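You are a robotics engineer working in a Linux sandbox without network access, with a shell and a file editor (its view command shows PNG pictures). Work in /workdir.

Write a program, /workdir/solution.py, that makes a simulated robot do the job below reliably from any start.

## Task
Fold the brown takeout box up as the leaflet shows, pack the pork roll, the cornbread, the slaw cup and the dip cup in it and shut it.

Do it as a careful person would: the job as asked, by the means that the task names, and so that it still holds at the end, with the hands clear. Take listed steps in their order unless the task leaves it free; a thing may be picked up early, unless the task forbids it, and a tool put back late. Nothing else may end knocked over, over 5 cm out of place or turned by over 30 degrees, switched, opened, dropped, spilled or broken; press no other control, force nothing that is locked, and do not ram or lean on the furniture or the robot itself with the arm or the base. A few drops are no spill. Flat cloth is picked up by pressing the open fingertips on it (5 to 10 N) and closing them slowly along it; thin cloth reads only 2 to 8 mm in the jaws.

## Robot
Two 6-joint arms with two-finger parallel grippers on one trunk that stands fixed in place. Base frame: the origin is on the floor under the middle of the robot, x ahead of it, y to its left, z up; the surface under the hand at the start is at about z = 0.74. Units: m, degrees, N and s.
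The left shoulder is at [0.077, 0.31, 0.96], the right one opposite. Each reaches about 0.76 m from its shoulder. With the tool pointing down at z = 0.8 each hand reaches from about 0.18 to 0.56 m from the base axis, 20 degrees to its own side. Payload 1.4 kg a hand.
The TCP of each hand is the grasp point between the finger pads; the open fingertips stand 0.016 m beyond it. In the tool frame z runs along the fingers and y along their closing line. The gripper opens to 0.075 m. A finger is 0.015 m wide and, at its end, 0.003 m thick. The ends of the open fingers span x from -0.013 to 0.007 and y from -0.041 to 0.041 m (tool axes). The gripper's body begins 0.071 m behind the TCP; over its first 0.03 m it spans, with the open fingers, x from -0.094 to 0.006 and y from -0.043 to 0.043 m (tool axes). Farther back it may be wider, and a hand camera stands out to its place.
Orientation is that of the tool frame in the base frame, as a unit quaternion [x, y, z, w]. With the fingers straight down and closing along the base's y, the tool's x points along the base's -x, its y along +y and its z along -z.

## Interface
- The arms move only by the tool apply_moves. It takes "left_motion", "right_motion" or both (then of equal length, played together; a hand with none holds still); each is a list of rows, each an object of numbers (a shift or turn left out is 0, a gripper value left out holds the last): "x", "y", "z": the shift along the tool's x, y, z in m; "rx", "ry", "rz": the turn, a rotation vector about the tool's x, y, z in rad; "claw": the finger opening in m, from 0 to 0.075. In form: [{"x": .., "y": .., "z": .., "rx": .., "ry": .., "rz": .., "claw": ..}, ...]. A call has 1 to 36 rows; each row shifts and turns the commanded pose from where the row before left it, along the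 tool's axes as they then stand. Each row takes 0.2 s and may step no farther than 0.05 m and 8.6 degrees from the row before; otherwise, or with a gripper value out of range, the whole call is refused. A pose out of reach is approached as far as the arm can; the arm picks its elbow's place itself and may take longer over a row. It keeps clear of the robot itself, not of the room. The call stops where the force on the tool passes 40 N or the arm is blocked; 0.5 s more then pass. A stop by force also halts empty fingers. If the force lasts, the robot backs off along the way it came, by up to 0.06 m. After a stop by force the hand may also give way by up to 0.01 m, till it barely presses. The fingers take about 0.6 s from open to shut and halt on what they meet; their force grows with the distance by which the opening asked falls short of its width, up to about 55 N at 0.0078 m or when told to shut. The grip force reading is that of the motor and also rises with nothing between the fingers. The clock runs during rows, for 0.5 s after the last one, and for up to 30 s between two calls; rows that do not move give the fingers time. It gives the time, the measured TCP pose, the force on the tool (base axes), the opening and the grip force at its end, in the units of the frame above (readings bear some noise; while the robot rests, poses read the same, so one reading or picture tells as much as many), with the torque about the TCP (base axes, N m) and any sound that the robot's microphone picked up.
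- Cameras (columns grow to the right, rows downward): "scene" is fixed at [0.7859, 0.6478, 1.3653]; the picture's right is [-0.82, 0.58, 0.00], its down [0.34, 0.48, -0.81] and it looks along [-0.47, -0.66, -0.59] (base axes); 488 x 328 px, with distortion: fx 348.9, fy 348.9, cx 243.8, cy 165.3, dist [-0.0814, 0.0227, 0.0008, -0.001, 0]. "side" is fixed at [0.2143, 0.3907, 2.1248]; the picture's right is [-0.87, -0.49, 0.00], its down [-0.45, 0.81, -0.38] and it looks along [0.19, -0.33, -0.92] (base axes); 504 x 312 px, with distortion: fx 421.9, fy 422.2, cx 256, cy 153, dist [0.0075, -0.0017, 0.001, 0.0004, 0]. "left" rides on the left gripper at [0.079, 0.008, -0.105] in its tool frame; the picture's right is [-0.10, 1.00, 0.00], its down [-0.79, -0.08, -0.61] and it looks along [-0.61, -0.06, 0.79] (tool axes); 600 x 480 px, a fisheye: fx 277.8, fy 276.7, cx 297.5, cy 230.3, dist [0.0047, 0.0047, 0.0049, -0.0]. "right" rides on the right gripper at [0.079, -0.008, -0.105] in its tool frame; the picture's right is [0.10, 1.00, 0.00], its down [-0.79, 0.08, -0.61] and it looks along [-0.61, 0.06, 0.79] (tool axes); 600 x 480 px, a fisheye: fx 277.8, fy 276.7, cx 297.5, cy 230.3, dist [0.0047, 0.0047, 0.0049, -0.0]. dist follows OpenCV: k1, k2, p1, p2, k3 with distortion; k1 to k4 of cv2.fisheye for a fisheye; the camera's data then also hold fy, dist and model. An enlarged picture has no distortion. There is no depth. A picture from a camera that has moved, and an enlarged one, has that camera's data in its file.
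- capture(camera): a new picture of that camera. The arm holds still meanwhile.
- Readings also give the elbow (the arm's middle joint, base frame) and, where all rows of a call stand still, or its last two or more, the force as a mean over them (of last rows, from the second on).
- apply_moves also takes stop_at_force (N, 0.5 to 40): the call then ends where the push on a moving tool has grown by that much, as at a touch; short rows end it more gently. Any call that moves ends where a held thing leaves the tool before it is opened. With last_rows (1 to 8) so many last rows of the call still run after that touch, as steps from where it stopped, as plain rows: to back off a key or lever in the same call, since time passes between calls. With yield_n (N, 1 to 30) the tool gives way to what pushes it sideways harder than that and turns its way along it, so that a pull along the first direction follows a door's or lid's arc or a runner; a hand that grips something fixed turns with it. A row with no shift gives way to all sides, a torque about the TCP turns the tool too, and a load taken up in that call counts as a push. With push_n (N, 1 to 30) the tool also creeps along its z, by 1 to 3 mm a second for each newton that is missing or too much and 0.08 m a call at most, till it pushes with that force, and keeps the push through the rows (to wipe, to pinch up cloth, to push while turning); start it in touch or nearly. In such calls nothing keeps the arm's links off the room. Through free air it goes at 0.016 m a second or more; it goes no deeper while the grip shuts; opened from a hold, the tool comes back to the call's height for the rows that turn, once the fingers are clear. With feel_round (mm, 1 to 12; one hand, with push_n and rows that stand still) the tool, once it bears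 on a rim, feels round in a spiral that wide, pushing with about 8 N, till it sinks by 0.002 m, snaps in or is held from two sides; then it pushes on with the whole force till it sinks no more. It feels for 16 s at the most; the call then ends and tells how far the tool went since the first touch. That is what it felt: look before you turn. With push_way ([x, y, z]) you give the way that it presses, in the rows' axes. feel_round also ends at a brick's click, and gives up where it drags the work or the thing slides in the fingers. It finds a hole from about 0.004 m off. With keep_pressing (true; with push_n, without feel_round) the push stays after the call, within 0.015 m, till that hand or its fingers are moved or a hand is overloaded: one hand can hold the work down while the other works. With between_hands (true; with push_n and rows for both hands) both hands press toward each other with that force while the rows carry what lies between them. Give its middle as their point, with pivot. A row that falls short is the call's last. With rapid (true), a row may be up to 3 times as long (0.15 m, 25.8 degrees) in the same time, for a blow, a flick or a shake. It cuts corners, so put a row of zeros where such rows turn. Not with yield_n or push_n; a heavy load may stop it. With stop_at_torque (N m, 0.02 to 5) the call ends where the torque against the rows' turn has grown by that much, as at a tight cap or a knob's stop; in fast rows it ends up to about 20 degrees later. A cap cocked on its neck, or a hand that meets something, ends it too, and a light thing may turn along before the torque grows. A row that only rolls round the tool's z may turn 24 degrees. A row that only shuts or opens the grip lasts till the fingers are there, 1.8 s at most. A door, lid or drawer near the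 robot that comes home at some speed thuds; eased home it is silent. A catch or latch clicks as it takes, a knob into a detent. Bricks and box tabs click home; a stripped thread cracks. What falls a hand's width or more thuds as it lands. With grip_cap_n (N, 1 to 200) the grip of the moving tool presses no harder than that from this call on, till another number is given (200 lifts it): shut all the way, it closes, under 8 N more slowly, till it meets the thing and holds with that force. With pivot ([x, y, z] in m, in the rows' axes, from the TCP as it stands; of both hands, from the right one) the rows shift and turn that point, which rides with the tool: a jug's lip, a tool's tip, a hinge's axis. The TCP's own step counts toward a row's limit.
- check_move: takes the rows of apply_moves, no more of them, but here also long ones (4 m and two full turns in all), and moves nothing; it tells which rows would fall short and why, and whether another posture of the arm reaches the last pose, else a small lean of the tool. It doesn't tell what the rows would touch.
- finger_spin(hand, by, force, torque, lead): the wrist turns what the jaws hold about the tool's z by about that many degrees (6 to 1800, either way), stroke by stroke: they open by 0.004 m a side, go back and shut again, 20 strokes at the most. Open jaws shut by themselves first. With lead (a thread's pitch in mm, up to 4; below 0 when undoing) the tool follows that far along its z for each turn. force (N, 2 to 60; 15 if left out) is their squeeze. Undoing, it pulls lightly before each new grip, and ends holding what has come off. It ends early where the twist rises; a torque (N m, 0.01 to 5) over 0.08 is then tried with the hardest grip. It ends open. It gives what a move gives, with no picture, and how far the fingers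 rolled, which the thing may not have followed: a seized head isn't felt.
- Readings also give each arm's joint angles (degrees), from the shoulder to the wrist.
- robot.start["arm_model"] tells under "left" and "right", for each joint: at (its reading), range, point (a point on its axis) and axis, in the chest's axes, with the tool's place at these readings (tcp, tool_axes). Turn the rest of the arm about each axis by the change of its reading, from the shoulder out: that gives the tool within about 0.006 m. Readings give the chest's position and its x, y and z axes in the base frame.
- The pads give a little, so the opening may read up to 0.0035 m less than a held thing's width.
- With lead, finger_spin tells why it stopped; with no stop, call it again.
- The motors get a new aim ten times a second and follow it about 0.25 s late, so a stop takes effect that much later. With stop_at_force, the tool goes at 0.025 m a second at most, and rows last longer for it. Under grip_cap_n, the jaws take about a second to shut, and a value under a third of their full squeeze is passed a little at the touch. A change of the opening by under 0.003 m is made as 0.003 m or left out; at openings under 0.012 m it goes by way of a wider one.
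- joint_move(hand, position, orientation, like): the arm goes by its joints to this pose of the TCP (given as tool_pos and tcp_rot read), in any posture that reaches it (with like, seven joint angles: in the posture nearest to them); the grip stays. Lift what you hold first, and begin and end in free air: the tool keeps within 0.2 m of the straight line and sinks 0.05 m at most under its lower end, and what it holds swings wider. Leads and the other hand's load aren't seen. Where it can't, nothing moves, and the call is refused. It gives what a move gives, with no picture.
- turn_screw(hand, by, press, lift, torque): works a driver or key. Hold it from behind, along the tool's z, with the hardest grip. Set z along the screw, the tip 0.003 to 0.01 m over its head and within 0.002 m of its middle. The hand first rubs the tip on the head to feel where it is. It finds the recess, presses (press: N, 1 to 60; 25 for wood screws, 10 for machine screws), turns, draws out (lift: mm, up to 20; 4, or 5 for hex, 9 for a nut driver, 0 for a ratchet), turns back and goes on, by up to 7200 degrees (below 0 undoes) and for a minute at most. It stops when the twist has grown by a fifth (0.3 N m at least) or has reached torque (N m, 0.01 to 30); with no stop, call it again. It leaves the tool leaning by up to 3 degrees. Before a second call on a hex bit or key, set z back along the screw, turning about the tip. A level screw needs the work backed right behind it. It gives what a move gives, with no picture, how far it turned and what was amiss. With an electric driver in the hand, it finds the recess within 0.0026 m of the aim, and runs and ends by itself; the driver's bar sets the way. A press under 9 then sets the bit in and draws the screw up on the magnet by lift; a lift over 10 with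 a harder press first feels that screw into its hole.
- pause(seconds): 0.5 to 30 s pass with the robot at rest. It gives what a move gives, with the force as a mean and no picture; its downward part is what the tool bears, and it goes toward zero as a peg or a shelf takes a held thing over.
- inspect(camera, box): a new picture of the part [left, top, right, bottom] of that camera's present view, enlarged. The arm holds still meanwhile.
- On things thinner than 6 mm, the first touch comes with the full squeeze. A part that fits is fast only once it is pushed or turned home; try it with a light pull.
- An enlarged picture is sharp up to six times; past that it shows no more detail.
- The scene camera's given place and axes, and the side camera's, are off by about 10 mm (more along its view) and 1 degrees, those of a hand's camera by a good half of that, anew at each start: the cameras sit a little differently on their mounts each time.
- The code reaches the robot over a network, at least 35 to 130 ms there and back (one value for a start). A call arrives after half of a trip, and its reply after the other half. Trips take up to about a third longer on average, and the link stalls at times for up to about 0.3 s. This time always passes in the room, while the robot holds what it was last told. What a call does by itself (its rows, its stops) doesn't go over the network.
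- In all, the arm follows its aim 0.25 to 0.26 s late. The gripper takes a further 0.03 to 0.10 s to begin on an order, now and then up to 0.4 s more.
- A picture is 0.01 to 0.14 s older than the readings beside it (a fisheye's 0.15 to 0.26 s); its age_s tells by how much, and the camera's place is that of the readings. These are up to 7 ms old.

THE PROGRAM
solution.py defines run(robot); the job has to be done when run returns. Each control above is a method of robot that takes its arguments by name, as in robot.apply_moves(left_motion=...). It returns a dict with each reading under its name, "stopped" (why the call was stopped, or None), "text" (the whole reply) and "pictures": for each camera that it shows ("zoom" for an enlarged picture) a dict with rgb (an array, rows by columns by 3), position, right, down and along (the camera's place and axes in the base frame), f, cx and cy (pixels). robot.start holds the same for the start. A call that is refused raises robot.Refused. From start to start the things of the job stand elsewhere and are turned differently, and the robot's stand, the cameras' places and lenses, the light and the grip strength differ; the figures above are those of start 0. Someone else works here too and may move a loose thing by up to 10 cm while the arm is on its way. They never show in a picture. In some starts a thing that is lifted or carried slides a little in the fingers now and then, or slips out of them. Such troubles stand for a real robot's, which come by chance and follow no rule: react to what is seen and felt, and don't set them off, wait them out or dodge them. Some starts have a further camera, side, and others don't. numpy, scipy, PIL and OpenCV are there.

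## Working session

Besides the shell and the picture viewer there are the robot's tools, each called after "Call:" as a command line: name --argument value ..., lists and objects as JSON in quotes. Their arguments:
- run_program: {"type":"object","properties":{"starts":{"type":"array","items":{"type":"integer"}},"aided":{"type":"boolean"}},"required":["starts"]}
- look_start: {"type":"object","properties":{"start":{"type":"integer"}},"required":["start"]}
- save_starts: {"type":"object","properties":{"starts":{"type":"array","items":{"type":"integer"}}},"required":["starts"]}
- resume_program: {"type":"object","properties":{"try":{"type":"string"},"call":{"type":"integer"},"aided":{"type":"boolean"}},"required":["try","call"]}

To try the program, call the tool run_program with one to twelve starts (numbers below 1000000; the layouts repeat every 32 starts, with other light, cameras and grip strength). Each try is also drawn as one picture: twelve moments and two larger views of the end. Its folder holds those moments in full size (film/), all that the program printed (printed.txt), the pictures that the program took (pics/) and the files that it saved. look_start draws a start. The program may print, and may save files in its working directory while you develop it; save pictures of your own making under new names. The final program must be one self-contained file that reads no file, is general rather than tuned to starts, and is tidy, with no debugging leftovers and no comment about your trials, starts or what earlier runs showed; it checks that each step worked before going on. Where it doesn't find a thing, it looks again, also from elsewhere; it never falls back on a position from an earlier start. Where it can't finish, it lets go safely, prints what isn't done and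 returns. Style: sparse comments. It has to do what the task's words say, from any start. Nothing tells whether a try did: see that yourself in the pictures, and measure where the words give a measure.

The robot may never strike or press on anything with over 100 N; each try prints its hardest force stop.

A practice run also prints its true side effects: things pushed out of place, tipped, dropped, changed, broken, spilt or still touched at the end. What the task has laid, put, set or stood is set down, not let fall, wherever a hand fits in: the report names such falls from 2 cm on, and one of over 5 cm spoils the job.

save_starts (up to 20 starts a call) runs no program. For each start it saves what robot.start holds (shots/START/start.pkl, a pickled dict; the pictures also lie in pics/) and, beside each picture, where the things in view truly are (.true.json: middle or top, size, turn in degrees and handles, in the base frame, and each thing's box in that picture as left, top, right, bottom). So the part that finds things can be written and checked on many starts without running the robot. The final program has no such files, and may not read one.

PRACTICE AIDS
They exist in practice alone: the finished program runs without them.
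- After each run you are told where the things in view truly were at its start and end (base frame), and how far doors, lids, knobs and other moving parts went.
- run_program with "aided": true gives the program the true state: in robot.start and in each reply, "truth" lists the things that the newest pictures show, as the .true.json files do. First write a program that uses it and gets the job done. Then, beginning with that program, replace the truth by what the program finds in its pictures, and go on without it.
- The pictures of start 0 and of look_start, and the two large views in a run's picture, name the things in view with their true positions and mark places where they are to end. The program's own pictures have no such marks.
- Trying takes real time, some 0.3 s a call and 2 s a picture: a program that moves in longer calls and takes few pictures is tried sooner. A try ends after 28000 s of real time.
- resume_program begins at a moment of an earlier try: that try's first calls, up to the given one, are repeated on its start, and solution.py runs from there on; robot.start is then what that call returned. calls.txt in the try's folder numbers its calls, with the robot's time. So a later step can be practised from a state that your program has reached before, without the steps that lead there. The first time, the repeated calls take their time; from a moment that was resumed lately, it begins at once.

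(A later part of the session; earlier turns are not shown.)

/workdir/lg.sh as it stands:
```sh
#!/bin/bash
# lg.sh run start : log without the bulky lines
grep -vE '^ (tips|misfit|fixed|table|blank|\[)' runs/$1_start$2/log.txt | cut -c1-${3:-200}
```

```bash
cd /workdir; for s in 17 1; do echo "=== $s"; ./lg.sh 096 $s 170 | awk '/inner/&&/step|STEP|==/{f=1} f' | grep -vE '^\s+(r[0-9]+|press|close|load)' | head -120; done
```

```text
=== 17
== inner (try 1) call 654 t 899 cpu 134 [425.9 -186.5 -171.9]
 nip 0.45 inner right top 40 [0. -0.4 -0.9] [0. 0.9 -0.4]
 glance right 25 0.80 30 [-1.5 -1.6 -0. ]
 !! 662 apply_moves stopped in row 4 (right hand): the force on the tool passed its limit at 40 N (the readings are from after the stop); the commanded pose is now the me
PRINT Trouble at the step "inner": the right arm was held up (stopped in row 4 (right hand): the force on the tool passed its limit at 40 N (the readings are from after t
 !! 664 joint_move 
 fit 0.95 648
 LOOK 670 True err [-1.2 -0.3 -0.6] near=81/82 nbe=88/90 nfe=92/90 far=81/? fbe=88/92 ffe=94/91 
 FOOD 674 cornbread err [-1.7 -1.2 1.4] 0.83 298 
 FOOD 674 slaw cup err [-2.3 -2.3 0. ] 0.79 62 
 FOOD 674 dip cup err [-2.3 0.9 0. ] 0.85 144 
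 FOOD 674 pork roll err [1. -0.7 12.2] 0.59 123 WRONG 
== inner (try 2) call 674 t 917 cpu 141 [425.7 -186.5 -171.9]
 nip 0.45 inner right top 40 [0. -0.4 -0.9] [0. 0.9 -0.4]
 glance right 26 0.80 30 [-0.8 -1.8 -0.3]
 682 press A (-16.9 1.7) B (60.1 -0.8) phi -1.8 w 75.0 sq 0.1 F 11 <418 -186 188> front=0 top=0 inner=0
 683 close A (-14.1 1.3) B (53.0 -0.7) phi -1.8 w 65.2 sq 7.9 F 12 <418 -184 188> front=-0 top=1 inner=-0
 684 load A (-16.2 1.4) B (51.0 -1.3) phi -2.3 w 65.2 sq 7.6 F 15 <418 -184 188> front=-0 top=1 inner=-0
 685 r5 A (-12.6 1.3) B (49.3 7.3) phi 5.5 w 60.2 sq 7.1 F 11 <418 -185 188> front=-0 top=5 inner=5
 686 r10 A (-12.6 1.3) B (47.0 13.3) phi 11.4 w 58.8 sq 8.9 F 15 <418 -185 188> front=-0 top=8 inner=8
 687 r16 A (-10.2 0.7) B (43.7 17.7) phi 17.5 w 54.6 sq 5.5 F 12 <418 -187 188> front=-0 top=11 inner=10
 688 r22 A (-14.0 0.5) B (35.9 22.0) phi 23.3 w 52.4 sq 10.9 F 12 <419 -192 187> front=-0 top=13 inner=14
 689 r28 A (-14.2 0.3) B (33.3 26.2) phi 28.5 w 52.1 sq 9.5 F 14 <419 -192 188> front=-0 top=13 inner=20
 690 r34 A (-14.8 0.2) B (29.6 30.5) phi 34.3 w 51.8 sq 7.7 F 15 <420 -193 188> front=-0 top=13 inner=26
 691 r40 A (-14.5 -0.1) B (26.4 34.4) phi 40.1 w 51.5 sq 5.9 F 14 <420 -193 188> front=-0 top=13 inner=32
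 fit 0.98 374
 LOOK 696 True err [-0.2 0.4 -0.7] inner=9/10 near=81/82 nbe=88/90 nfe=92/89 far=81/80 fbe=88/91 ffe=94/90 
 nip 0.46 inner right top 40 [0. -0.4 -0.9] [0. 0.9 -0.4]
 glance right 26 0.77 31 [-1.6 -0.4 0.3]
 702 press A (-16.8 1.1) B (60.2 0.1) phi -0.7 w 75.0 sq 0.1 F 11 <420 -199 188> front=-0 top=0 inner=10
 703 close A (-15.4 1.3) B (51.0 0.0) phi -1.1 w 64.4 sq 7.8 F 11 <420 -198 188> front=-0 top=0 inner=11
 704 load A (-11.1 1.5) B (46.1 0.6) phi -0.9 w 55.2 sq 7.8 F 12 <420 -200 188> front=-0 top=0 inner=12
 705 r5 A (-11.7 1.1) B (44.9 6.9) phi 5.8 w 54.9 sq 6.4 F 14 <420 -200 188> front=-0 top=3 inner=17
 706 r10 A (-11.2 0.8) B (42.6 11.7) phi 11.4 w 52.9 sq 6.3 F 14 <420 -201 188> front=-0 top=4 inner=22
 707 r16 A (-12.8 1.1) B (36.7 16.2) phi 17.0 w 49.8 sq 5.9 F 13 <421 -205 187> front=-0 top=6 inner=26
 708 r22 A (-13.0 0.9) B (34.5 20.9) phi 22.9 w 49.6 sq 5.2 F 13 <421 -206 188> front=-0 top=8 inner=30
 709 r28 A (-15.9 1.3) B (27.7 24.4) phi 27.9 w 47.3 sq 10.1 F 11 <422 -210 187> front=-0 top=9 inner=33
 710 r34 A (-15.9 0.7) B (24.9 27.8) phi 33.6 w 47.0 sq 9.7 F 15 <422 -211 187> front=-0 top=9 inner=39
 711 r40 A (-15.7 0.9) B (21.9 31.9) phi 39.5 w 46.8 sq 8.6 F 15 <422 -211 187> front=-0 top=9 inner=45
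 fit 0.97 378
 LOOK 716 True err [-0.5 -0. -0.2] inner=17/17 near=81/82 nbe=88/90 nfe=92/89 far=81/80 fbe=88/91 ffe=94/90 
 pair 0.95 inner left z [-0. -0.1 -1. ] x [1. -0.1 0. ] pin [-0. 30.] [-0.1 -0.2 -1. ]
 pin right [3.1 -0.8 -1.4]
 glance left 105 0.95 112 [1.6 1. 0.8]
 728 inner 0 0 17 err [-3 2 0] pin [0 -2] <422 -212 187> front=0 top=-0 inner=17 near=82 nfe=89 far=80 ffe=90
 729 inner 6 8 23 err [-3 -1 -3] pin [0 -2] <422 -212 187> front=4 top=4 inner=26 near=82 nfe=89 far=80 ffe=90
 730 inner 16 15 31 err [-2 -5 -4] pin [0 -2] <422 -212 187> front=12 top=9 inner=35 near=82 nfe=89 far=80 ffe=90
 731 inner 32 16 33 err [-2 4 4] pin [0 -3] <422 -212 187> front=32 top=12 inner=40 near=82 nfe=89 far=80 ffe=90
 732 inner 50 15 31 err [0 -7 -3] pin [0 -2] <422 -212 187> front=41 top=12 inner=40 near=82 nfe=89 far=80 ffe=90
 733 inner 70 14 29 err [6 6 0] pin [0 -3] <422 -212 187> front=73 top=8 inner=33 near=82 nfe=89 far=80 ffe=90
 734 inner 88 13 27 err [6 -5 0] pin [0 0] <422 -212 187> front=85 top=8 inner=32 near=82 nfe=89 far=80 ffe=90
 735 inner 88 13 27 err [5 4 -2] pin [0 -2] <422 -212 187> front=90 top=8 inner=32 near=82 nfe=90 far=80 ffe=90
 held <422 -212 187> front=90 top=8 inner=32 near=82 nbe=90 nfe=90 far=80 fbe=91 ffe=91
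 fit 0.95 757
 LOOK 746 True err [-0.8 -0.3 -0.1] front=48/48 inner=22/21 near=81/82 nbe=88/90 nfe=92/90 far=81/? fbe=88/91 ffe=94/91 
== top (try 1) call 746 t 1013 cpu 150 [430.1 -212.6 -172.5]
 glance right 89 0.84 105 [3. 2. -1.3]
 wall near 2.5 19.9 <421 -212 187> front=48 inner=20 near=81 nbe=90 nfe=90 far=80 fbe=91 ffe=91
 left [2.1 0.3 -1.1] <423 -212 187> front=48 inner=20 near=92 nbe=90 nfe=90 far=80 fbe=91 ffe=91
 fit 0.98 690
 LOOK 766 True err [-0.8 0.1 -0.5] front=48/48 inner=22/21 near=90/90 nbe=88/90 nfe=92/90 far=81/? fbe=88/91 ffe=94/91 
== top (try 2) call 766 t 1039 cpu 153 [431.1 -212.2 -172.9]
 pair 0.93 top left z [-0.6 0. -0.8] x [0.8 -0. -0.6] pin [-0. 60.] [-0. -0.6 -0.8]
 pin right [0.7 -1.1 -1.5]
 glance left 103 0.98 94 [-0. -0.4 0.8]
 776 inner 60 2 23 err [-2 7 7] pin [0 -1] <423 -212 187> front=66 top=2 inner=20 near=90 nfe=90 far=80 ffe=91
 777 inner 75 4 24 err [-1 5 3] pin [0 -1] <423 -212 187> front=78 top=2 inner=20 near=90 nfe=90 far=80 ffe=91
 778 inner 90 6 25 err [0 3 1] pin [0 -1] <423 -212 187> front=90 top=4 inner=22 near=90 nfe=90 far=80 ffe=91
 779 inner 90 54 0 err [1 1 -1] pin [0 -2] <423 -212 187> front=91 top=19 inner=42 near=90 nfe=108 far=80 ffe=95
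 780 inner 90 72 0 err [2 -3 2] pin [0 -1] <423 -212 187> front=91 top=21 inner=43 near=90 nfe=109 far=80 ffe=95
 781 inner 90 72 0 err [2 1 -4] pin [0 -1] <423 -212 187> front=91 top=40 inner=44 near=90 nfe=109 far=81 ffe=96
 782 inner 90 90 0 err [3 -2 1] pin [0 -1] <423 -212 187> front=91 top=46 inner=44 near=90 nfe=107 far=82 ffe=97
 783 inner 90 90 17 err [3 -5 8] pin [0 -1] <423 -212 187> front=91 top=49 inner=44 near=90 nfe=110 far=83 ffe=97
 784 inner 90 90 17 err [3 -5 7] pin [0 -1] <423 -212 187> front=91 top=52 inner=44 near=90 nfe=110 far=83 ffe=98
 785 inner 90 90 17 err [3 -5 5] pin [0 -1] <423 -212 187> front=91 top=52 inner=48 near=90 nfe=109 far=84 ffe=97
 786 inner 90 90 17 err [1 9 -23] pin [0 -1] <423 -212 187> front=90 top=64 inner=73 near=90 nfe=92 far=87 ffe=93
 787 inner 90 90 35 err [4 -5 -32] pin [0 0] <423 -212 187> front=88 top=74 inner=81 near=90 nfe=90 far=88 ffe=89
 788 inner 90 90 35 err [7 -2 -21] pin [1 -3] <420 -208 188 t2> front=88 top=70 inner=81 near=90 nfe=90 far=88 ffe=89
 789 inner 90 90 35 err [7 -1 -21] pin [1 -4] <419 -205 189 t1> front=87 top=66 inner=80 near=90 nfe=90 far=88 ffe=89
 790 inner 90 90 35 err [7 -2 -21] pin [1 -4] <419 -205 189 t2> front=88 top=65 inner=84 near=90 nfe=90 far=88 ffe=89
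 791 inner 90 90 50 err [4 -3 -11] pin [0 -4] <420 -204 188 t1> front=88 top=65 inner=88 near=90 nfe=90 far=88 ffe=89
 792 inner 90 90 50 err [4 -3 -11] pin [0 -4] <420 -204 188 t1> front=88 top=65 inner=88 near=90 nfe=90 far=88 ffe=89
 793 inner 90 90 50 err [4 -3 -11] pin [0 -4] <420 -204 188 t1> front=88 top=65 inner=88 near=90 nfe=90 far=88 ffe=89
 794 inner 90 90 50 err [4 -2 -11] pin [0 -4] <420 -204 188 t1> front=88 top=65 inner=88 near=90 nfe=90 far=88 ffe=89
 clamp 26.599999999999998 1.7 [4.1 5.8 -10.9] <421 -205 188 t1> front=88 top=66 inner=94
 clamp 19.900000000000002 2.0 [4.2 2.8 -11.6] <421 -205 188 t1> front=89 top=66 inner=101
 clamp 13.4 2.2 [4. -0.4 -11. ] <421 -205 188 t1> front=90 top=68 inner=107
 !! 798 apply_moves stopped in row 3 (left hand): the held thing left the tool; the commanded pose is now the measured one
 clamp 9.799999999999999 5.9 [3.3 -3.2 -6.3] <420 -204 188 t2> front=90 top=68 inner=112
 clamp 9.0 36.8 [3.8 -3.3 -6.6] <419 -204 188 t2> front=90 top=68 inner=112
 push 18 15 0.71 8.7 35.3 [12. -4.1 -17.9] 0 <418 -205 189> front=90 top=68 inner=112 near=90 nbe=89 nfe=90 far=88 fbe=91 ffe=90
 push 18 8 0.71 8.7 35.4 [14.3 -1.7 -18.5] 0 <418 -205 189> front=90 top=68 inner=112 near=90 nbe=89 nfe=90 far=88 fbe=91 ffe=90
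 clamp 8.7 39.9 [-1.9 0.4 -5.1] <417 -205 189> front=90 top=65 inner=115
 push 24 22 0.55 8.7 39.3 [1.7 -0.5 -11.5] 0 <417 -205 189> front=90 top=66 inner=114 near=90 nbe=89 nfe=90 far=88 fbe=91 ffe=90
 push 22 12 0.60 8.7 39.4 [3.8 0.1 -11.9] 0 <417 -205 189> front=90 top=66 inner=114 near=90 nbe=89 nfe=90 far=88 fbe=91 ffe=90
 push 16 5 0.81 8.7 39.3 [4.1 -0.1 -11.8] 0 <417 -205 189> front=90 top=66 inner=114 near=90 nbe=89 nfe=90 far=88 fbe=91 ffe=90
 clamp 8.7 34.1 [-3.4 0.9 -4.4] <417 -206 190> front=90 top=64 inner=115
 push 24 17 0.55 8.7 17.9 [-1.3 -1.6 -9.5] 0 <417 -206 190> front=90 top=65 inner=115 near=90 nbe=89 nfe=90 far=88 fbe=91 ffe=90
 push 20 9 0.66 9.0 12.7 [-0.2 -0.2 -9.4] 0 <417 -206 190> front=90 top=65 inner=115 near=90 nbe=89 nfe=90 far=88 fbe=91 ffe=90
 !! 817 joint_move 
 !! 820 joint_move 
 fit 0.94 737
 LOOK 826 True err [0.1 1. -0.9] front=52/52 inner=107/107 near=95/90 nbe=88/89 nfe=90/90 far=88/? fbe=88/91 ffe=90/? 
== top (try 2) call 826 t 1120 cpu 159 [425.9 -205.2 -170.2]
END call 826 t 1119.9 cpu 159 mem 174 front=52 top=38 inner=68 back=0 lid=-0 flap=0 near=90 nbe=89 nfe=90 nw=0 far=88 fbe=91 ffe=88 fw=0
=== 1
== inner (try 1) call 590 t 825 cpu 135 [467.8 -51.4 134.8]
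 try inner [350. -50. 151.3] cost 2.91 merit 0.78
 haul 1.00 right 1 [467.8 -51.4 134.8] [350. -50. 151.3]
 glance right 82 0.87 102 [3.6 -2.1 -1.5]
 wall near 2.4 22.9 <457 -49 135> near=78 nbe=88 nfe=91 far=84 fbe=88 ffe=89
 left [-1.1 -0.2 -0.8] <339 -45 152 t1> near=78 nbe=88 nfe=91 far=84 fbe=87 ffe=89
 fit 0.92 585
 LOOK 611 True err [0. -0.5 0.3] near=77/78 nbe=88/? nfe=93/91 far=84/? fbe=87/87 ffe=90/89 
 nip 0.64 inner left top 40 [0. -0.4 -0.9] [0. 0.9 -0.4]
 glance left 39 0.81 43 [0.1 0.4 0.4]
 618 press A (-15.8 -0.1) B (61.2 -2.6) phi -1.8 w 75.0 sq 0.1 F 8 <339 -44 151> front=-0 top=0 inner=0
 619 close A (-13.8 -0.6) B (53.7 -2.7) phi -1.8 w 65.5 sq 7.0 F 13 <340 -42 151> front=-0 top=0 inner=-0
 620 load A (-14.7 -1.2) B (52.0 -3.5) phi -2.0 w 64.7 sq 11.5 F 18 <340 -42 151> front=-0 top=1 inner=-0
 621 r5 A (-14.5 -1.2) B (51.5 4.8) phi 5.2 w 64.3 sq 10.0 F 17 <340 -42 151> front=-0 top=5 inner=5
 622 r10 A (-14.7 -0.9) B (50.1 11.7) phi 11.0 w 64.0 sq 8.0 F 17 <340 -42 151> front=-0 top=8 inner=8
 623 r16 A (-13.1 -0.8) B (47.4 18.0) phi 17.2 w 61.3 sq 9.8 F 20 <340 -42 151> front=-0 top=12 inner=12
 624 r22 A (-13.5 -0.6) B (44.5 23.5) phi 22.6 w 60.8 sq 7.4 F 20 <340 -42 151> front=-0 top=16 inner=15
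 625 r28 A (-12.2 -0.4) B (40.0 28.2) phi 28.7 w 57.5 sq 5.4 F 19 <339 -44 152> front=-0 top=21 inner=14
 626 r34 A (-11.1 -0.9) B (29.6 27.0) phi 34.4 w 47.4 sq 0.2 F 18 <337 -47 152> front=-0 top=6 inner=-1
 fit 0.86 299
 LOOK 631 True err [0.3 -0.3 -0.5] inner=6/5 near=77/78 nbe=88/? nfe=93/91 far=84/84 fbe=87/87 ffe=90/89 
 nip 0.65 inner left top 40 [0. -0.4 -0.9] [0. 0.9 -0.4]
 glance left 33 0.83 35 [0.1 -0.6 1. ]
 !! 638 apply_moves stopped in row 4 (left hand): the force on the tool passed its limit at 40 N (the readings are from after the stop); the commanded pose is now the mea
PRINT Trouble at the step "inner": the left arm was held up (stopped in row 4 (left hand): the force on the tool passed its limit at 40 N (the readings are from after the
 !! 640 joint_move 
 fit 0.91 623
 LOOK 646 True err [0.1 -0. -0.5] inner=6/? near=78/78 nbe=88/88 nfe=93/91 far=84/? fbe=87/87 ffe=90/? 
 FOOD 650 cornbread err [-0.1 0.2 -0.2] 0.81 298 
 FOOD 650 slaw cup err [-0.3 -0.1 0. ] 0.71 169 
 FOOD 650 dip cup err [-0.6 -0.2 0. ] 0.86 182 
 FOOD 650 pork roll err [-0.4 -0. -1.3] 0.89 293 
== inner (try 2) call 650 t 897 cpu 148 [345.2 -47.7 151.7]
 nip 0.65 inner left top 40 [0. -0.4 -0.9] [0. 0.9 -0.4]
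 glance left 33 0.78 37 [-0.5 -1.2 0.9]
 655 press A (-15.7 0.5) B (61.3 -1.9) phi -1.8 w 75.0 sq 0.2 F 10 <336 -48 152> front=-0 top=6 inner=-1
 656 close A (-13.8 -0.3) B (52.4 -2.5) phi -1.9 w 64.2 sq 5.5 F 13 <338 -45 152> front=-0 top=6 inner=-1
 657 load A (-14.1 -0.3) B (50.6 -2.6) phi -2.0 w 62.8 sq 8.6 F 16 <338 -45 152> front=-0 top=6 inner=-1
 658 r5 A (-12.6 -0.3) B (50.2 6.0) phi 5.7 w 61.1 sq 7.6 F 15 <338 -45 152> front=-0 top=11 inner=3
 659 r10 A (-10.6 -0.1) B (48.5 11.9) phi 11.5 w 58.3 sq 8.6 F 16 <338 -45 152> front=-0 top=15 inner=6
 660 r16 A (-11.1 -0.2) B (46.3 17.5) phi 17.1 w 58.0 sq 7.1 F 19 <338 -45 152> front=-0 top=19 inner=8
 661 r22 A (-9.7 -0.2) B (42.7 22.5) phi 23.4 w 55.1 sq 7.4 F 19 <337 -47 152> front=-0 top=22 inner=11
 662 r28 A (-10.1 0.1) B (39.5 27.8) phi 29.1 w 54.8 sq 6.3 F 21 <337 -47 152> front=-0 top=26 inner=13
 663 r34 A (-10.4 0.2) B (36.2 32.3) phi 34.6 w 54.6 sq 4.9 F 18 <337 -47 152> front=-0 top=30 inner=14
 664 r40 A (-11.6 1.7) B (28.5 36.1) phi 40.7 w 50.9 sq 13.1 F 19 <334 -50 151> front=-0 top=35 inner=15
 !! 665 apply_moves stopped in row 1 (left hand): the held thing left the tool; the commanded pose is now the measured one
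 fit 0.88 312
 LOOK 670 True err [0.5 0.5 0. ] inner=17/15 near=78/78 nbe=88/? nfe=93/91 far=84/84 fbe=87/87 ffe=90/89 
 pair 0.97 inner left z [0. -0.1 -1. ] x [1. -0.1 0. ] pin [0. 60.] [0.2 -0.3 -0.9]
 pin right [0.2 -1.8 -1. ]
 !! 676 joint_move 
 glance left 81 0.83 99 [1.2 0.6 0.4]
 681 inner 0 0 17 err [2 0 0] pin [0 0] <334 -51 151> front=0 top=13 inner=3 near=78 nfe=91 far=84 ffe=89
 682 inner 6 8 23 err [1 0 -2] pin [1 -1] <334 -51 151> front=5 top=19 inner=7 near=78 nfe=91 far=84 ffe=89
 683 inner 16 15 31 err [1 -2 -1] pin [1 -1] <334 -51 151> front=13 top=30 inner=12 near=78 nfe=91 far=84 ffe=89
 684 inner 32 16 33 err [1 -2 0] pin [1 -1] <334 -51 151> front=24 top=37 inner=16 near=78 nfe=91 far=84 ffe=89
 685 inner 50 15 31 err [0 1 -1] pin [1 -1] <334 -51 151> front=44 top=36 inner=15 near=78 nfe=91 far=84 ffe=89
 686 inner 70 14 29 err [0 0 -1] pin [1 -1] <334 -51 151> front=68 top=30 inner=11 near=78 nfe=91 far=84 ffe=89
 687 inner 88 13 27 err [0 0 -2] pin [1 -1] <334 -51 151> front=88 top=27 inner=10 near=78 nfe=91 far=84 ffe=89
 held <334 -51 151> front=88 top=26 inner=10 near=78 nbe=88 nfe=91 far=84 fbe=87 ffe=89
 fit 0.92 667
 LOOK 698 True err [0.1 0.8 0. ] front=47/46 inner=23/22 near=78/? nbe=88/88 nfe=93/91 far=84/? fbe=87/87 ffe=90/? 
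== top (try 1) call 698 t 965 cpu 156 [343.2 -49.9 151.3]
 glance right 89 0.91 110 [4.8 1.3 -2.2]
 wall near 2.4 23.2 <331 -49 152> front=46 top=17 inner=5 near=77 nbe=88 nfe=91 far=84 fbe=87 ffe=89
 left [-0.6 -1.6 -0.5] <333 -51 151 t1> front=46 top=17 inner=5 near=92 nbe=88 nfe=91 far=84 fbe=87 ffe=89
 fit 0.94 705
 LOOK 719 True err [-0.7 -0.2 0.1] front=46/46 inner=24/22 near=87/? nbe=88/88 nfe=93/91 far=84/? fbe=87/87 ffe=90/? 
 glance right 109 0.92 118 [-0.8 -0.5 -0.6]
 wall far 2.4 23.2 <333 -51 151> front=46 top=17 inner=5 near=87 nbe=88 nfe=91 far=84 fbe=87 ffe=89
 left [-2.2 -0.2 -0.9] <330 -50 152> front=46 top=17 inner=5 near=87 nbe=88 nfe=91 far=92 fbe=87 ffe=89
 fit 0.97 714
 LOOK 738 True err [-0.5 0.2 -0.5] front=46/? inner=24/22 near=87/? nbe=88/88 nfe=93/91 far=88/88 fbe=87/87 ffe=90/? 
== top (try 2) call 738 t 1012 cpu 159 [338.6 -49.5 151.8]
 pair 0.98 top left z [0. 0. -1.] x [1. 0. 0.] pin [0. 60.] [0.1 -0.5 -0.9]
 pin right [-2.1 -2.2 -1.3]
 glance left 111 0.88 120 [0.5 1.7 0.7]
 750 inner 59 2 25 err [1 6 -3] pin [1 -1] <330 -50 152> front=62 top=18 inner=6 near=87 nfe=91 far=88 ffe=89
 751 inner 74 4 26 err [1 4 -3] pin [1 -1] <330 -50 152> front=78 top=18 inner=6 near=87 nfe=91 far=88 ffe=89
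 752 inner 90 6 27 err [2 0 -3] pin [1 -1] <330 -50 152> front=90 top=20 inner=6 near=87 nfe=91 far=88 ffe=90
 753 inner 90 54 0 err [0 -1 0] pin [1 -2] <330 -50 152> front=90 top=40 inner=13 near=87 nfe=91 far=88 ffe=90
 754 inner 90 72 0 err [1 -2 1] pin [1 -1] <330 -50 152> front=90 top=56 inner=14 near=87 nfe=92 far=88 ffe=90
 755 inner 90 90 0 err [1 -2 -4] pin [0 -1] <330 -50 152> front=90 top=89 inner=14 near=89 nfe=93 far=89 ffe=90
 756 inner 90 90 17 err [-1 1 0] pin [0 -1] <330 -50 152> front=90 top=96 inner=14 near=90 nfe=92 far=90 ffe=90
 757 inner 90 90 35 err [0 -1 3] pin [0 0] <330 -50 152> front=90 top=98 inner=26 near=90 nfe=92 far=90 ffe=90
 758 inner 90 90 35 err [-1 2 -3] pin [0 0] <330 -50 152> front=90 top=98 inner=31 near=90 nfe=92 far=90 ffe=90
 !! 759 apply_moves stopped in row 2 (left hand): the held thing left the tool; the commanded pose is now the measured one
 760 inner 90 90 50 err [-2 1 1] pin [0 0] <330 -50 152> front=90 top=98 inner=42 near=90 nfe=90 far=90 ffe=90
 clamp 25.9 2.0 [-2.1 4.5 -1. ] <330 -50 152> front=90 top=98 inner=54
 clamp 21.5 10.0 [-2. 2.6 -1.1] <330 -50 152> front=90 top=97 inner=61
 clamp 19.8 29.2 [-1.9 2.3 -0.9] <330 -50 152> front=89 top=95 inner=66
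 clamp 19.7 29.4 [-1.8 2.3 -0.9] <330 -50 152> front=89 top=94 inner=67
 clamp 19.599999999999998 28.9 [-1.8 2.3 -0.9] <330 -50 152> front=89 top=94 inner=68
 clamp 18.8 30.6 [0.1 1.1 3.8] <330 -50 152> front=89 top=88 inner=74
 clamp 18.5 31.2 [-0.4 0.6 6.6] <330 -50 152> front=90 top=84 inner=80
 !! 775 joint_move 
 !! 778 joint_move 
 fit 0.94 627
 LOOK 784 True err [2.8 5.9 -0.5] front=58/50 inner=99/103 near=87/? nbe=88/88 nfe=90/89 far=88/? fbe=87/87 ffe=90/? 
== top (try 2) call 784 t 1073 cpu 167 [340.9 -44.8 151.7]
 glance right 107 0.94 127 [5.1 3.9 0.2]
 wall near 2.4 23.0 <327 -49 152> front=50 top=57 inner=46 near=86 nbe=88 nfe=89 far=88 fbe=87 ffe=89
 left [0.1 -0.7 0.8] <327 -50 152 t1> front=50 top=57 inner=46 near=92 nbe=88 nfe=89 far=88 fbe=87 ffe=89
 fit 0.89 675
 LOOK 805 True err [3.7 6.7 -0.4] front=58/50 top=49/? inner=49/53 near=87/87 nbe=88/? nfe=90/89 far=88/? fbe=87/87 ffe=90/89 WRONG ['front']
== top (try 3) call 805 t 1100 cpu 170 [339.8 -43. 151.8]
END call 805 t 1100.1 cpu 170 mem 178 front=50 top=57 inner=46 back=-0 lid=0 flap=0 near=87 nbe=88 nfe=89 nw=0 far=88 fbe=87 ffe=89 fw=0
```

```bash
cd /workdir; ls runs | tail -30 | tr '\n' ' '; ls lock
```

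```text
089_start9 090_start7 091_start19 091_start21 091_start7 091_start9 092_start1 092_start13 092_start17 092_start19 092_start2 092_start3 092_start5 092_start9 093_start17 094_start17 095_start1 095_start17 096_start1 096_start10 096_start12 096_start13 096_start17 096_start19 096_start2 096_start21 096_start3 096_start5 096_start7 096_start9 0
1
2
```

```bash
cd /workdir; for s in 3 7 19 13; do echo "=== $s"; ./lg.sh 096 $s 150 | awk '/^== top/{f=1} f' | grep -E 'pair|inner 90|clamp|push|!!|PRINT|END' | head -40; done
```

```text
=== 3
PRINT Trouble at the step "top": something is in the way of the right hand
 pair 0.96 top left z [-0.4 -0. -0.9] x [0.9 -0. -0.4] pin [-0. 60.] [-0.4 -0.3 -0.9]
 709 inner 90 18 15 err [4 -1 -5] pin [0 -1] <384 -49 135> front=90 top=14 inner=12 near=84 nfe=91 far=89 ffe=90
 710 inner 90 54 0 err [5 -4 -2] pin [-1 -2] <384 -49 135> front=91 top=28 inner=21 near=84 nfe=96 far=89 ffe=100
 711 inner 90 72 0 err [5 -8 2] pin [-1 -1] <384 -49 135> front=91 top=27 inner=20 near=84 nfe=96 far=89 ffe=102
 712 inner 90 72 0 err [5 -5 0] pin [-1 -1] <384 -49 135> front=91 top=35 inner=22 near=84 nfe=99 far=89 ffe=107
 713 inner 90 90 0 err [5 -5 1] pin [-1 -1] <384 -49 135> front=91 top=62 inner=23 near=84 nfe=99 far=89 ffe=108
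 714 inner 90 90 17 err [4 -7 8] pin [-1 -1] <384 -49 135> front=91 top=63 inner=24 near=84 nfe=99 far=89 ffe=108
 715 inner 90 90 17 err [5 -7 7] pin [-1 -1] <384 -50 135> front=91 top=65 inner=25 near=85 nfe=99 far=89 ffe=108
 716 inner 90 90 17 err [5 -6 6] pin [-1 -1] <384 -50 135> front=91 top=66 inner=25 near=85 nfe=99 far=89 ffe=107
 717 inner 90 90 17 err [5 -6 5] pin [-1 -1] <384 -50 135> front=91 top=68 inner=24 near=86 nfe=99 far=89 ffe=105
 718 inner 90 90 35 err [8 -12 11] pin [0 1] <384 -50 135> front=91 top=71 inner=24 near=86 nfe=99 far=89 ffe=102
 719 inner 90 90 35 err [8 -11 10] pin [0 1] <384 -50 135> front=91 top=74 inner=24 near=87 nfe=99 far=89 ffe=101
 !! 720 apply_moves stopped in row 2 (left hand): the arm was blocked (hand on something outside); the commanded pose is now the measured one
PRINT Trouble at the step "top": the left arm was held up (stopped in row 2 (left hand): the arm was blocked (hand on something outside); the commande
 !! 723 joint_move 
 !! 725 joint_move 
 pair 0.95 top left z [-0.4 0. -0.9] x [0.9 -0. -0.4] pin [0. 60.] [0.4 -0.3 -0.9]
 785 inner 90 31 30 err [6 1 -5] pin [-1 -1] <401 -31 135> front=90 top=48 inner=13 near=84 nfe=93 far=88 ffe=90
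 786 inner 90 72 0 err [7 1 -7] pin [-1 -2] <401 -31 135> front=90 top=73 inner=18 near=86 nfe=98 far=88 ffe=90
 787 inner 90 90 0 err [7 -2 -2] pin [-1 -1] <401 -31 135> front=90 top=75 inner=18 near=87 nfe=97 far=89 ffe=90
 788 inner 90 90 17 err [7 -5 5] pin [-1 -1] <401 -31 135> front=90 top=78 inner=19 near=88 nfe=97 far=89 ffe=90
 789 inner 90 90 17 err [7 15 -15] pin [-1 -1] <401 -31 135> front=90 top=97 inner=26 near=90 nfe=92 far=90 ffe=90
 790 inner 90 90 17 err [8 10 -13] pin [-1 -1] <401 -31 135> front=90 top=97 inner=25 near=90 nfe=91 far=90 ffe=90
 791 inner 90 90 17 err [7 11 -13] pin [-1 -1] <401 -31 135> front=90 top=96 inner=24 near=90 nfe=91 far=90 ffe=90
 792 inner 90 90 35 err [7 3 -7] pin [0 1] <401 -31 135> front=90 top=98 inner=34 near=90 nfe=91 far=90 ffe=90
 793 inner 90 90 50 err [6 4 4] pin [0 1] <401 -31 135> front=90 top=98 inner=38 near=90 nfe=90 far=90 ffe=90
 794 inner 90 90 50 err [6 4 2] pin [0 1] <401 -31 135> front=90 top=98 inner=41 near=90 nfe=90 far=90 ffe=90
 clamp 26.8 2.8 [5.3 6. -0.5] <401 -31 135> front=90 top=98 inner=53
 !! 796 apply_moves stopped in row 3 (left hand): the held thing left the tool; the commanded pose is now the measured one
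 clamp 19.599999999999998 4.9 [4.9 4.3 -0.5] <401 -31 135> front=89 top=91 inner=71
 clamp 18.2 26.5 [4.8 4. -0.4] <401 -31 135> front=89 top=88 inner=74
 clamp 17.8 31.3 [4.8 4.1 -0.4] <401 -31 135> front=89 top=87 inner=76
 clamp 17.8 30.7 [4.7 4.1 -0.4] <401 -31 135> front=89 top=87 inner=77
 clamp 16.8 29.6 [0.3 1.3 2.7] <401 -32 135> front=90 top=80 inner=86
 clamp 14.4 28.1 [-0.5 -0.5 1.4] <401 -32 135> front=90 top=72 inner=100
 push 24 17 0.60 14.0 14.5 [2.7 1.4 -2.1] 0 <401 -32 135> front=90 top=71 inner=101 near=88 nbe=84 nfe=90 far=89 fbe=86 ffe=90
 push 20 9 0.71 14.0 11.6 [2.4 1.5 -2.1] 0 <401 -32 135> front=90 top=72 inner=101 near=88 nbe=84 nfe=90 far=89 fbe=86 ffe=90
 !! 812 joint_move 
 !! 815 joint_move 
=== 7
 pair 0.98 top left z [-0.1 0. -1. ] x [1. 0. -0.1] pin [0. 60.] [0.1 -0.6 -0.8]
 611 inner 90 6 32 err [2 2 -2] pin [0 -1] <306 -174 159> front=90 top=12 inner=21 near=91 nfe=90 far=88 ffe=91
 612 inner 90 54 0 err [2 0 -1] pin [0 -1] <306 -174 159> front=90 top=25 inner=36 near=91 nfe=90 far=88 ffe=91
 613 inner 90 72 0 err [2 -4 2] pin [0 -1] <306 -174 159> front=90 top=30 inner=38 near=91 nfe=90 far=88 ffe=91
 614 inner 90 72 0 err [2 1 -7] pin [0 -1] <306 -174 159> front=90 top=59 inner=37 near=91 nfe=90 far=88 ffe=91
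 615 inner 90 90 0 err [1 -3 -4] pin [0 -1] <306 -174 159> front=90 top=74 inner=35 near=91 nfe=90 far=88 ffe=91
 616 inner 90 90 17 err [-1 6 -13] pin [0 -1] <306 -174 159> front=90 top=94 inner=33 near=91 nfe=90 far=90 ffe=90
 617 inner 90 90 17 err [-3 4 -13] pin [0 -1] <306 -174 159> front=88 top=94 inner=33 near=91 nfe=90 far=90 ffe=90
 618 inner 90 90 17 err [-2 4 -7] pin [0 0] <306 -174 159> front=86 top=89 inner=32 near=91 nfe=89 far=90 ffe=89
 619 inner 90 90 17 err [-2 4 -7] pin [0 0] <306 -174 159> front=86 top=88 inner=32 near=91 nfe=89 far=90 ffe=89
 620 inner 90 90 35 err [-2 -2 4] pin [0 1] <306 -174 159> front=86 top=88 inner=35 near=91 nfe=89 far=90 ffe=89
 621 inner 90 90 35 err [-2 -1 3] pin [0 0] <306 -174 159> front=86 top=87 inner=37 near=91 nfe=89 far=90 ffe=89
 622 inner 90 90 35 err [-2 -2 1] pin [0 0] <306 -174 159> front=86 top=87 inner=40 near=91 nfe=90 far=90 ffe=89
 623 inner 90 90 50 err [-2 -1 7] pin [0 0] <306 -174 159> front=88 top=96 inner=39 near=91 nfe=90 far=90 ffe=90
 624 inner 90 90 50 err [-1 0 2] pin [0 0] <306 -174 159> front=88 top=97 inner=44 near=91 nfe=90 far=90 ffe=90
 !! 625 apply_moves stopped in row 3 (left hand): the held thing left the tool; the commanded pose is now the measured one
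 clamp 25.8 3.6 [-0.6 7.4 0.4] <306 -174 159> front=89 top=97 inner=54
 clamp 21.6 5.1 [-0.3 5.7 0.2] <306 -174 159> front=89 top=97 inner=60
 clamp 18.9 29.6 [-0.4 4.7 0.2] <306 -174 159> front=89 top=93 inner=68
 clamp 18.3 39.8 [-0.3 4.8 0.2] <306 -174 159> front=90 top=90 inner=71
 clamp 18.3 38.7 [-0.3 4.9 0.2] <306 -174 159> front=90 top=90 inner=72
 clamp 18.9 34.7 [-0.3 1.2 3.3] <306 -174 158> front=90 top=87 inner=76
 clamp 18.9 33.9 [-0.2 0.2 7.6] <306 -175 158> front=90 top=85 inner=77
 !! 640 joint_move 
 !! 643 joint_move 
 pair 0.94 top left z [-0.1 0. -1. ] x [1. 0. -0.1] pin [0. 60.] [0.1 -0.5 -0.9]
 662 inner 90 56 53 err [1 -5 0] pin [0 0] <306 -175 158> front=65 top=66 inner=49 near=91 nfe=88 far=89 ffe=92
 663 inner 90 90 35 err [2 -15 19] pin [0 0] <306 -175 158> front=64 top=64 inner=54 near=91 nfe=89 far=90 ffe=90
 664 inner 90 90 35 err [2 -14 18] pin [0 0] <306 -175 158> front=64 top=60 inner=58 near=91 nfe=92 far=90 ffe=91
 665 inner 90 90 35 err [3 -13 18] pin [0 0] <306 -175 158> front=65 top=57 inner=62 near=91 nfe=96 far=90 ffe=93
 666 inner 90 90 35 err [5 -14 15] pin [0 0] <306 -175 158> front=66 top=56 inner=63 near=91 nfe=101 far=91 ffe=95
 667 inner 90 90 50 err [5 -10 25] pin [0 0] <306 -175 158> front=68 top=55 inner=63 near=92 nfe=106 far=91 ffe=101
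 668 inner 90 90 50 err [3 -10 26] pin [0 0] <306 -175 158> front=69 top=56 inner=62 near=92 nfe=106 far=91 ffe=101
 669 inner 90 90 50 err [3 -9 26] pin [0 0] <306 -175 158> front=69 top=57 inner=61 near=92 nfe=106 far=91 ffe=101
 670 inner 90 90 50 err [3 -9 27] pin [0 0] <306 -175 158> front=69 top=58 inner=60 near=92 nfe=106 far=91 ffe=101
 clamp 27.599999999999998 2.2 [-1.6 -6.8 30.7] <306 -175 158> front=67 top=70 inner=46
 clamp 21.6 1.5 [-2.3 -7. 30.6] <306 -175 158> front=68 top=71 inner=45
 clamp 15.299999999999999 2.1 [-2.9 -9.2 30.8] <306 -175 158> front=69 top=72 inner=44
 clamp 8.4 1.3 [-3.3 -9.9 31.4] <306 -175 158> front=70 top=72 inner=43
 clamp 0.0 40.8 [-4.2 -10.7 31.7] <306 -175 158> front=70 top=74 inner=40
=== 19
 pair 0.92 top left z [-0.6 0. -0.8] x [0.8 -0. -0.6] pin [0. 0.] [0. -0.5 -0.9]
 694 inner 90 6 26 err [-1 5 1] pin [1 -2] <425 -116 195> front=90 top=10 inner=16 near=86 nfe=90 far=78 ffe=91
 695 inner 90 54 0 err [2 2 -1] pin [0 -3] <425 -116 195> front=92 top=26 inner=31 near=86 nfe=115 far=78 ffe=96
 696 inner 90 72 0 err [2 -2 3] pin [0 -2] <425 -116 195> front=92 top=27 inner=33 near=86 nfe=115 far=78 ffe=96
 697 inner 90 72 0 err [2 -1 2] pin [0 -2] <425 -116 195> front=92 top=28 inner=36 near=86 nfe=116 far=78 ffe=96
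 698 inner 90 90 0 err [2 -4 6] pin [0 -1] <425 -116 195> front=92 top=28 inner=46 near=86 nfe=115 far=78 ffe=96
 699 inner 90 90 0 err [2 -3 3] pin [0 -1] <425 -116 195> front=91 top=25 inner=64 near=86 nfe=111 far=79 ffe=95
 700 inner 90 90 0 err [0 -4 3] pin [0 -2] <425 -116 195> front=91 top=28 inner=64 near=86 nfe=110 far=80 ffe=96
 701 inner 90 90 0 err [2 -3 2] pin [0 -2] <425 -116 195> front=91 top=30 inner=64 near=86 nfe=110 far=80 ffe=96
 702 inner 90 90 17 err [3 -7 5] pin [0 -2] <425 -116 195> front=91 top=32 inner=64 near=86 nfe=110 far=81 ffe=96
 703 inner 90 90 17 err [1 -8 4] pin [0 -2] <425 -116 195> front=91 top=34 inner=67 near=86 nfe=109 far=81 ffe=96
 704 inner 90 90 17 err [-3 14 -17] pin [0 -2] <425 -116 195> front=91 top=28 inner=100 near=88 nfe=96 far=83 ffe=92
 705 inner 90 90 17 err [-4 11 -19] pin [0 -1] <425 -116 195> front=91 top=30 inner=104 near=88 nfe=94 far=84 ffe=92
 !! 706 apply_moves stopped in row 2 (left hand): the held thing left the tool; the commanded pose is now the measured one
 707 inner 90 90 35 err [-3 3 -9] pin [0 1] <426 -117 195> front=89 top=31 inner=110 near=87 nfe=90 far=85 ffe=89
 708 inner 90 90 35 err [1 1 -9] pin [1 0] <425 -116 195> front=89 top=30 inner=112 near=87 nfe=90 far=85 ffe=90
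 709 inner 90 90 35 err [3 -1 -7] pin [1 0] <425 -116 195> front=89 top=30 inner=113 near=87 nfe=90 far=85 ffe=90
 710 inner 90 90 50 err [2 -1 4] pin [1 0] <425 -116 196> front=89 top=28 inner=116 near=87 nfe=90 far=85 ffe=90
 711 inner 90 90 50 err [2 -1 4] pin [1 0] <424 -116 196> front=90 top=28 inner=116 near=87 nfe=90 far=86 ffe=90
 712 inner 90 90 50 err [2 -1 2] pin [1 0] <424 -116 196> front=90 top=29 inner=118 near=87 nfe=90 far=86 ffe=90
 clamp 27.2 2.3 [2.7 9.3 2.5] <424 -115 196> front=90 top=29 inner=120
 clamp 21.5 6.9 [2.4 6.9 2.1] <424 -115 196> front=90 top=31 inner=125
 clamp 16.2 12.0 [3.3 4.7 1.8] <424 -115 196> front=90 top=40 inner=124
 clamp 10.9 13.8 [2.8 1.7 2. ] <424 -115 196> front=90 top=50 inner=123
 clamp 8.4 36.7 [2.8 0.9 1.8] <424 -115 196> front=91 top=56 inner=123
 push 18 15 0.89 8.3 36.3 [6.5 -0.7 -1.3] 0 <424 -115 196> front=90 top=58 inner=121 near=88 nbe=86 nfe=90 far=88 fbe=88 ffe=90
 push 18 8 0.89 8.4 36.7 [6.7 -0.7 -1.5] 0 <424 -115 196> front=90 top=58 inner=121 near=88 nbe=86 nfe=90 far=88 fbe=88 ffe=90
 clamp 8.4 38.2 [-2.4 2.1 3.4] <424 -115 196> front=91 top=56 inner=122
 push 24 22 0.68 8.3 36.9 [0.2 -0.2 -0.1] 0 <424 -115 196> front=90 top=58 inner=122 near=88 nbe=86 nfe=90 far=88 fbe=88 ffe=90
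 push 22 12 0.74 8.3 38.1 [0.5 -0.3 -0.2] 0 <424 -115 196> front=90 top=58 inner=121 near=88 nbe=86 nfe=90 far=88 fbe=88 ffe=90
 push 16 5 1.00 8.4 38.3 [0.4 -0.1 -0.1] 0 <424 -115 196> front=90 top=58 inner=121 near=88 nbe=86 nfe=90 far=88 fbe=88 ffe=90
 clamp 8.4 37.8 [-1.4 2. 4.9] <424 -115 196> front=91 top=56 inner=122
 push 24 17 0.68 8.3 38.1 [1.2 -0. 1.9] 0 <424 -115 196> front=90 top=57 inner=122 near=88 nbe=86 nfe=90 far=88 fbe=88 ffe=90
 push 20 9 0.81 8.4 38.7 [2. -1.3 1. ] 0 <424 -115 196> front=90 top=58 inner=121 near=88 nbe=86 nfe=90 far=88 fbe=88 ffe=90
 !! 734 joint_move 
 !! 737 joint_move 
 pair 0.92 top left z [0. 0. -1.] x [1. 0. 0.] pin [-0. 60.] [0.1 -0.5 -0.9]
 791 inner 90 58 56 err [-3 -11 3] pin [0 1] <419 -116 197> front=73 top=36 inner=79 near=88 nfe=97 far=90 ffe=110
 792 inner 90 90 35 err [-2 -5 19] pin [0 -1] <419 -116 197> front=86 top=36 inner=74 near=87 nfe=89 far=92 ffe=120
 793 inner 90 90 35 err [-2 -4 18] pin [0 -1] <419 -116 197> front=86 top=36 inner=74 near=87 nfe=89 far=92 ffe=121
=== 13
 pair 0.93 top left z [-0.6 -0. -0.8] x [0.8 0. -0.6] pin [0. 0.] [0.1 -0.5 -0.9]
 726 inner 90 6 24 err [-1 4 1] pin [0 -1] <415 -145 188> front=90 top=13 inner=11 near=89 nfe=90 far=77 ffe=90
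 727 inner 90 54 0 err [1 2 -1] pin [1 -2] <415 -145 188> front=91 top=29 inner=22 near=88 nfe=104 far=77 ffe=96
 728 inner 90 72 0 err [2 -3 3] pin [0 -1] <415 -145 188> front=91 top=30 inner=23 near=88 nfe=105 far=78 ffe=96
 729 inner 90 72 0 err [2 -1 1] pin [0 -1] <415 -145 188> front=91 top=32 inner=26 near=88 nfe=109 far=78 ffe=96
 730 inner 90 90 0 err [1 -4 5] pin [0 -1] <415 -145 188> front=91 top=33 inner=31 near=88 nfe=110 far=78 ffe=97
 731 inner 90 90 0 err [2 -3 1] pin [0 -1] <415 -145 188> front=91 top=30 inner=53 near=88 nfe=112 far=79 ffe=96
 732 inner 90 90 17 err [2 -6 7] pin [0 -1] <415 -145 188> front=91 top=30 inner=61 near=88 nfe=114 far=80 ffe=96
 733 inner 90 90 17 err [0 -6 6] pin [0 -1] <416 -145 188> front=91 top=33 inner=61 near=88 nfe=115 far=80 ffe=96
 734 inner 90 90 17 err [1 -6 2] pin [0 -1] <416 -145 188> front=91 top=35 inner=62 near=88 nfe=115 far=81 ffe=96
 735 inner 90 90 17 err [2 -6 1] pin [0 -1] <416 -145 188> front=91 top=36 inner=66 near=88 nfe=112 far=82 ffe=96
 736 inner 90 90 35 err [-1 -11 10] pin [-1 1] <416 -145 188> front=91 top=36 inner=74 near=88 nfe=108 far=82 ffe=95
 !! 737 apply_moves stopped in row 2 (left hand): the force on the tool passed its limit at 40 N (the readings are from after the stop); the commanded
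PRINT Trouble at the step "top": the left arm was held up (stopped in row 2 (left hand): the force on the tool passed its limit at 40 N (the readings 
 !! 740 joint_move 
 !! 742 joint_move 
 pair 0.95 top left z [-0.1 0. -1. ] x [1. -0. -0.1] pin [-0. 60.] [0.1 -0.5 -0.9]
 780 inner 90 43 39 err [-1 -6 -2] pin [0 0] <400 -159 192> front=83 top=26 inner=70 near=88 nfe=89 far=87 ffe=89
 781 inner 90 90 0 err [0 4 -17] pin [0 -1] <400 -159 192> front=90 top=36 inner=97 near=88 nfe=90 far=87 ffe=90
 782 inner 90 90 0 err [-1 3 -17] pin [0 -1] <400 -159 192> front=86 top=36 inner=98 near=88 nfe=89 far=87 ffe=89
 783 inner 90 90 0 err [0 2 -5] pin [0 -1] <400 -159 192> front=79 top=31 inner=87 near=88 nfe=89 far=87 ffe=88
 784 inner 90 90 17 err [1 0 2] pin [0 -1] <400 -159 192> front=79 top=31 inner=87 near=88 nfe=89 far=87 ffe=88
 785 inner 90 90 35 err [1 -6 11] pin [0 1] <400 -159 192> front=80 top=32 inner=92 near=88 nfe=89 far=88 ffe=89
 786 inner 90 90 35 err [2 -6 -9] pin [0 0] <400 -159 192> front=87 top=38 inner=109 near=89 nfe=89 far=89 ffe=89
 787 inner 90 90 35 err [2 -3 -5] pin [0 0] <400 -159 192> front=86 top=36 inner=106 near=89 nfe=89 far=89 ffe=89
 788 inner 90 90 50 err [1 1 8] pin [0 0] <400 -159 192> front=86 top=36 inner=106 near=89 nfe=89 far=89 ffe=89
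 789 inner 90 90 50 err [0 0 0] pin [0 0] <400 -159 192> front=87 top=37 inner=111 near=89 nfe=89 far=89 ffe=89
 clamp 27.400000000000002 2.0 [-2. 6.1 -0.8] <400 -159 192> front=89 top=36 inner=116
 clamp 19.400000000000002 3.3 [-2. 3.1 -1.1] <400 -159 192> front=90 top=36 inner=125
 !! 792 apply_moves stopped in row 3 (left hand): the held thing left the tool; the commanded pose is now the measured one
 clamp 14.9 6.0 [-1.9 1.1 -0.5] <400 -159 192> front=90 top=42 inner=125
 clamp 10.0 20.3 [-1.6 -1.1 -0.8] <400 -159 192> front=91 top=51 inner=124
 clamp 8.3 37.3 [-1.7 -1.9 -0.7] <400 -159 192> front=91 top=56 inner=123
 push 18 15 1.00 8.3 37.3 [-0.8 -3.5 -5.5] 0 <400 -159 192> front=90 top=58 inner=122 near=89 nbe=88 nfe=90 far=89 fbe=90 ffe=90
 push 18 8 1.00 8.3 37.7 [-1.1 -3.1 -5.8] 0 <400 -159 192> front=90 top=58 inner=121 near=89 nbe=88 nfe=90 far=89 fbe=90 ffe=90
 clamp 8.3 43.6 [-0.9 0.9 -0.1] <400 -159 192> front=91 top=57 inner=123
 push 24 22 0.82 8.3 44.1 [0. -1.1 -6. ] 0 <400 -159 192> front=90 top=58 inner=122 near=89 nbe=88 nfe=90 far=89 fbe=90 ffe=90
 push 22 12 0.89 8.3 43.6 [0.4 -1.3 -7.4] 0 <400 -159 192> front=90 top=58 inner=121 near=89 nbe=88 nfe=90 far=89 fbe=90 ffe=90
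 push 16 5 1.00 8.3 43.6 [-0.2 0.1 -5.8] 0 <400 -159 192> front=90 top=58 inner=121 near=89 nbe=88 nfe=90 far=89 fbe=90 ffe=90
 clamp 8.3 35.6 [-1.6 0.9 1.1] <400 -159 192 t1> front=91 top=57 inner=122
```

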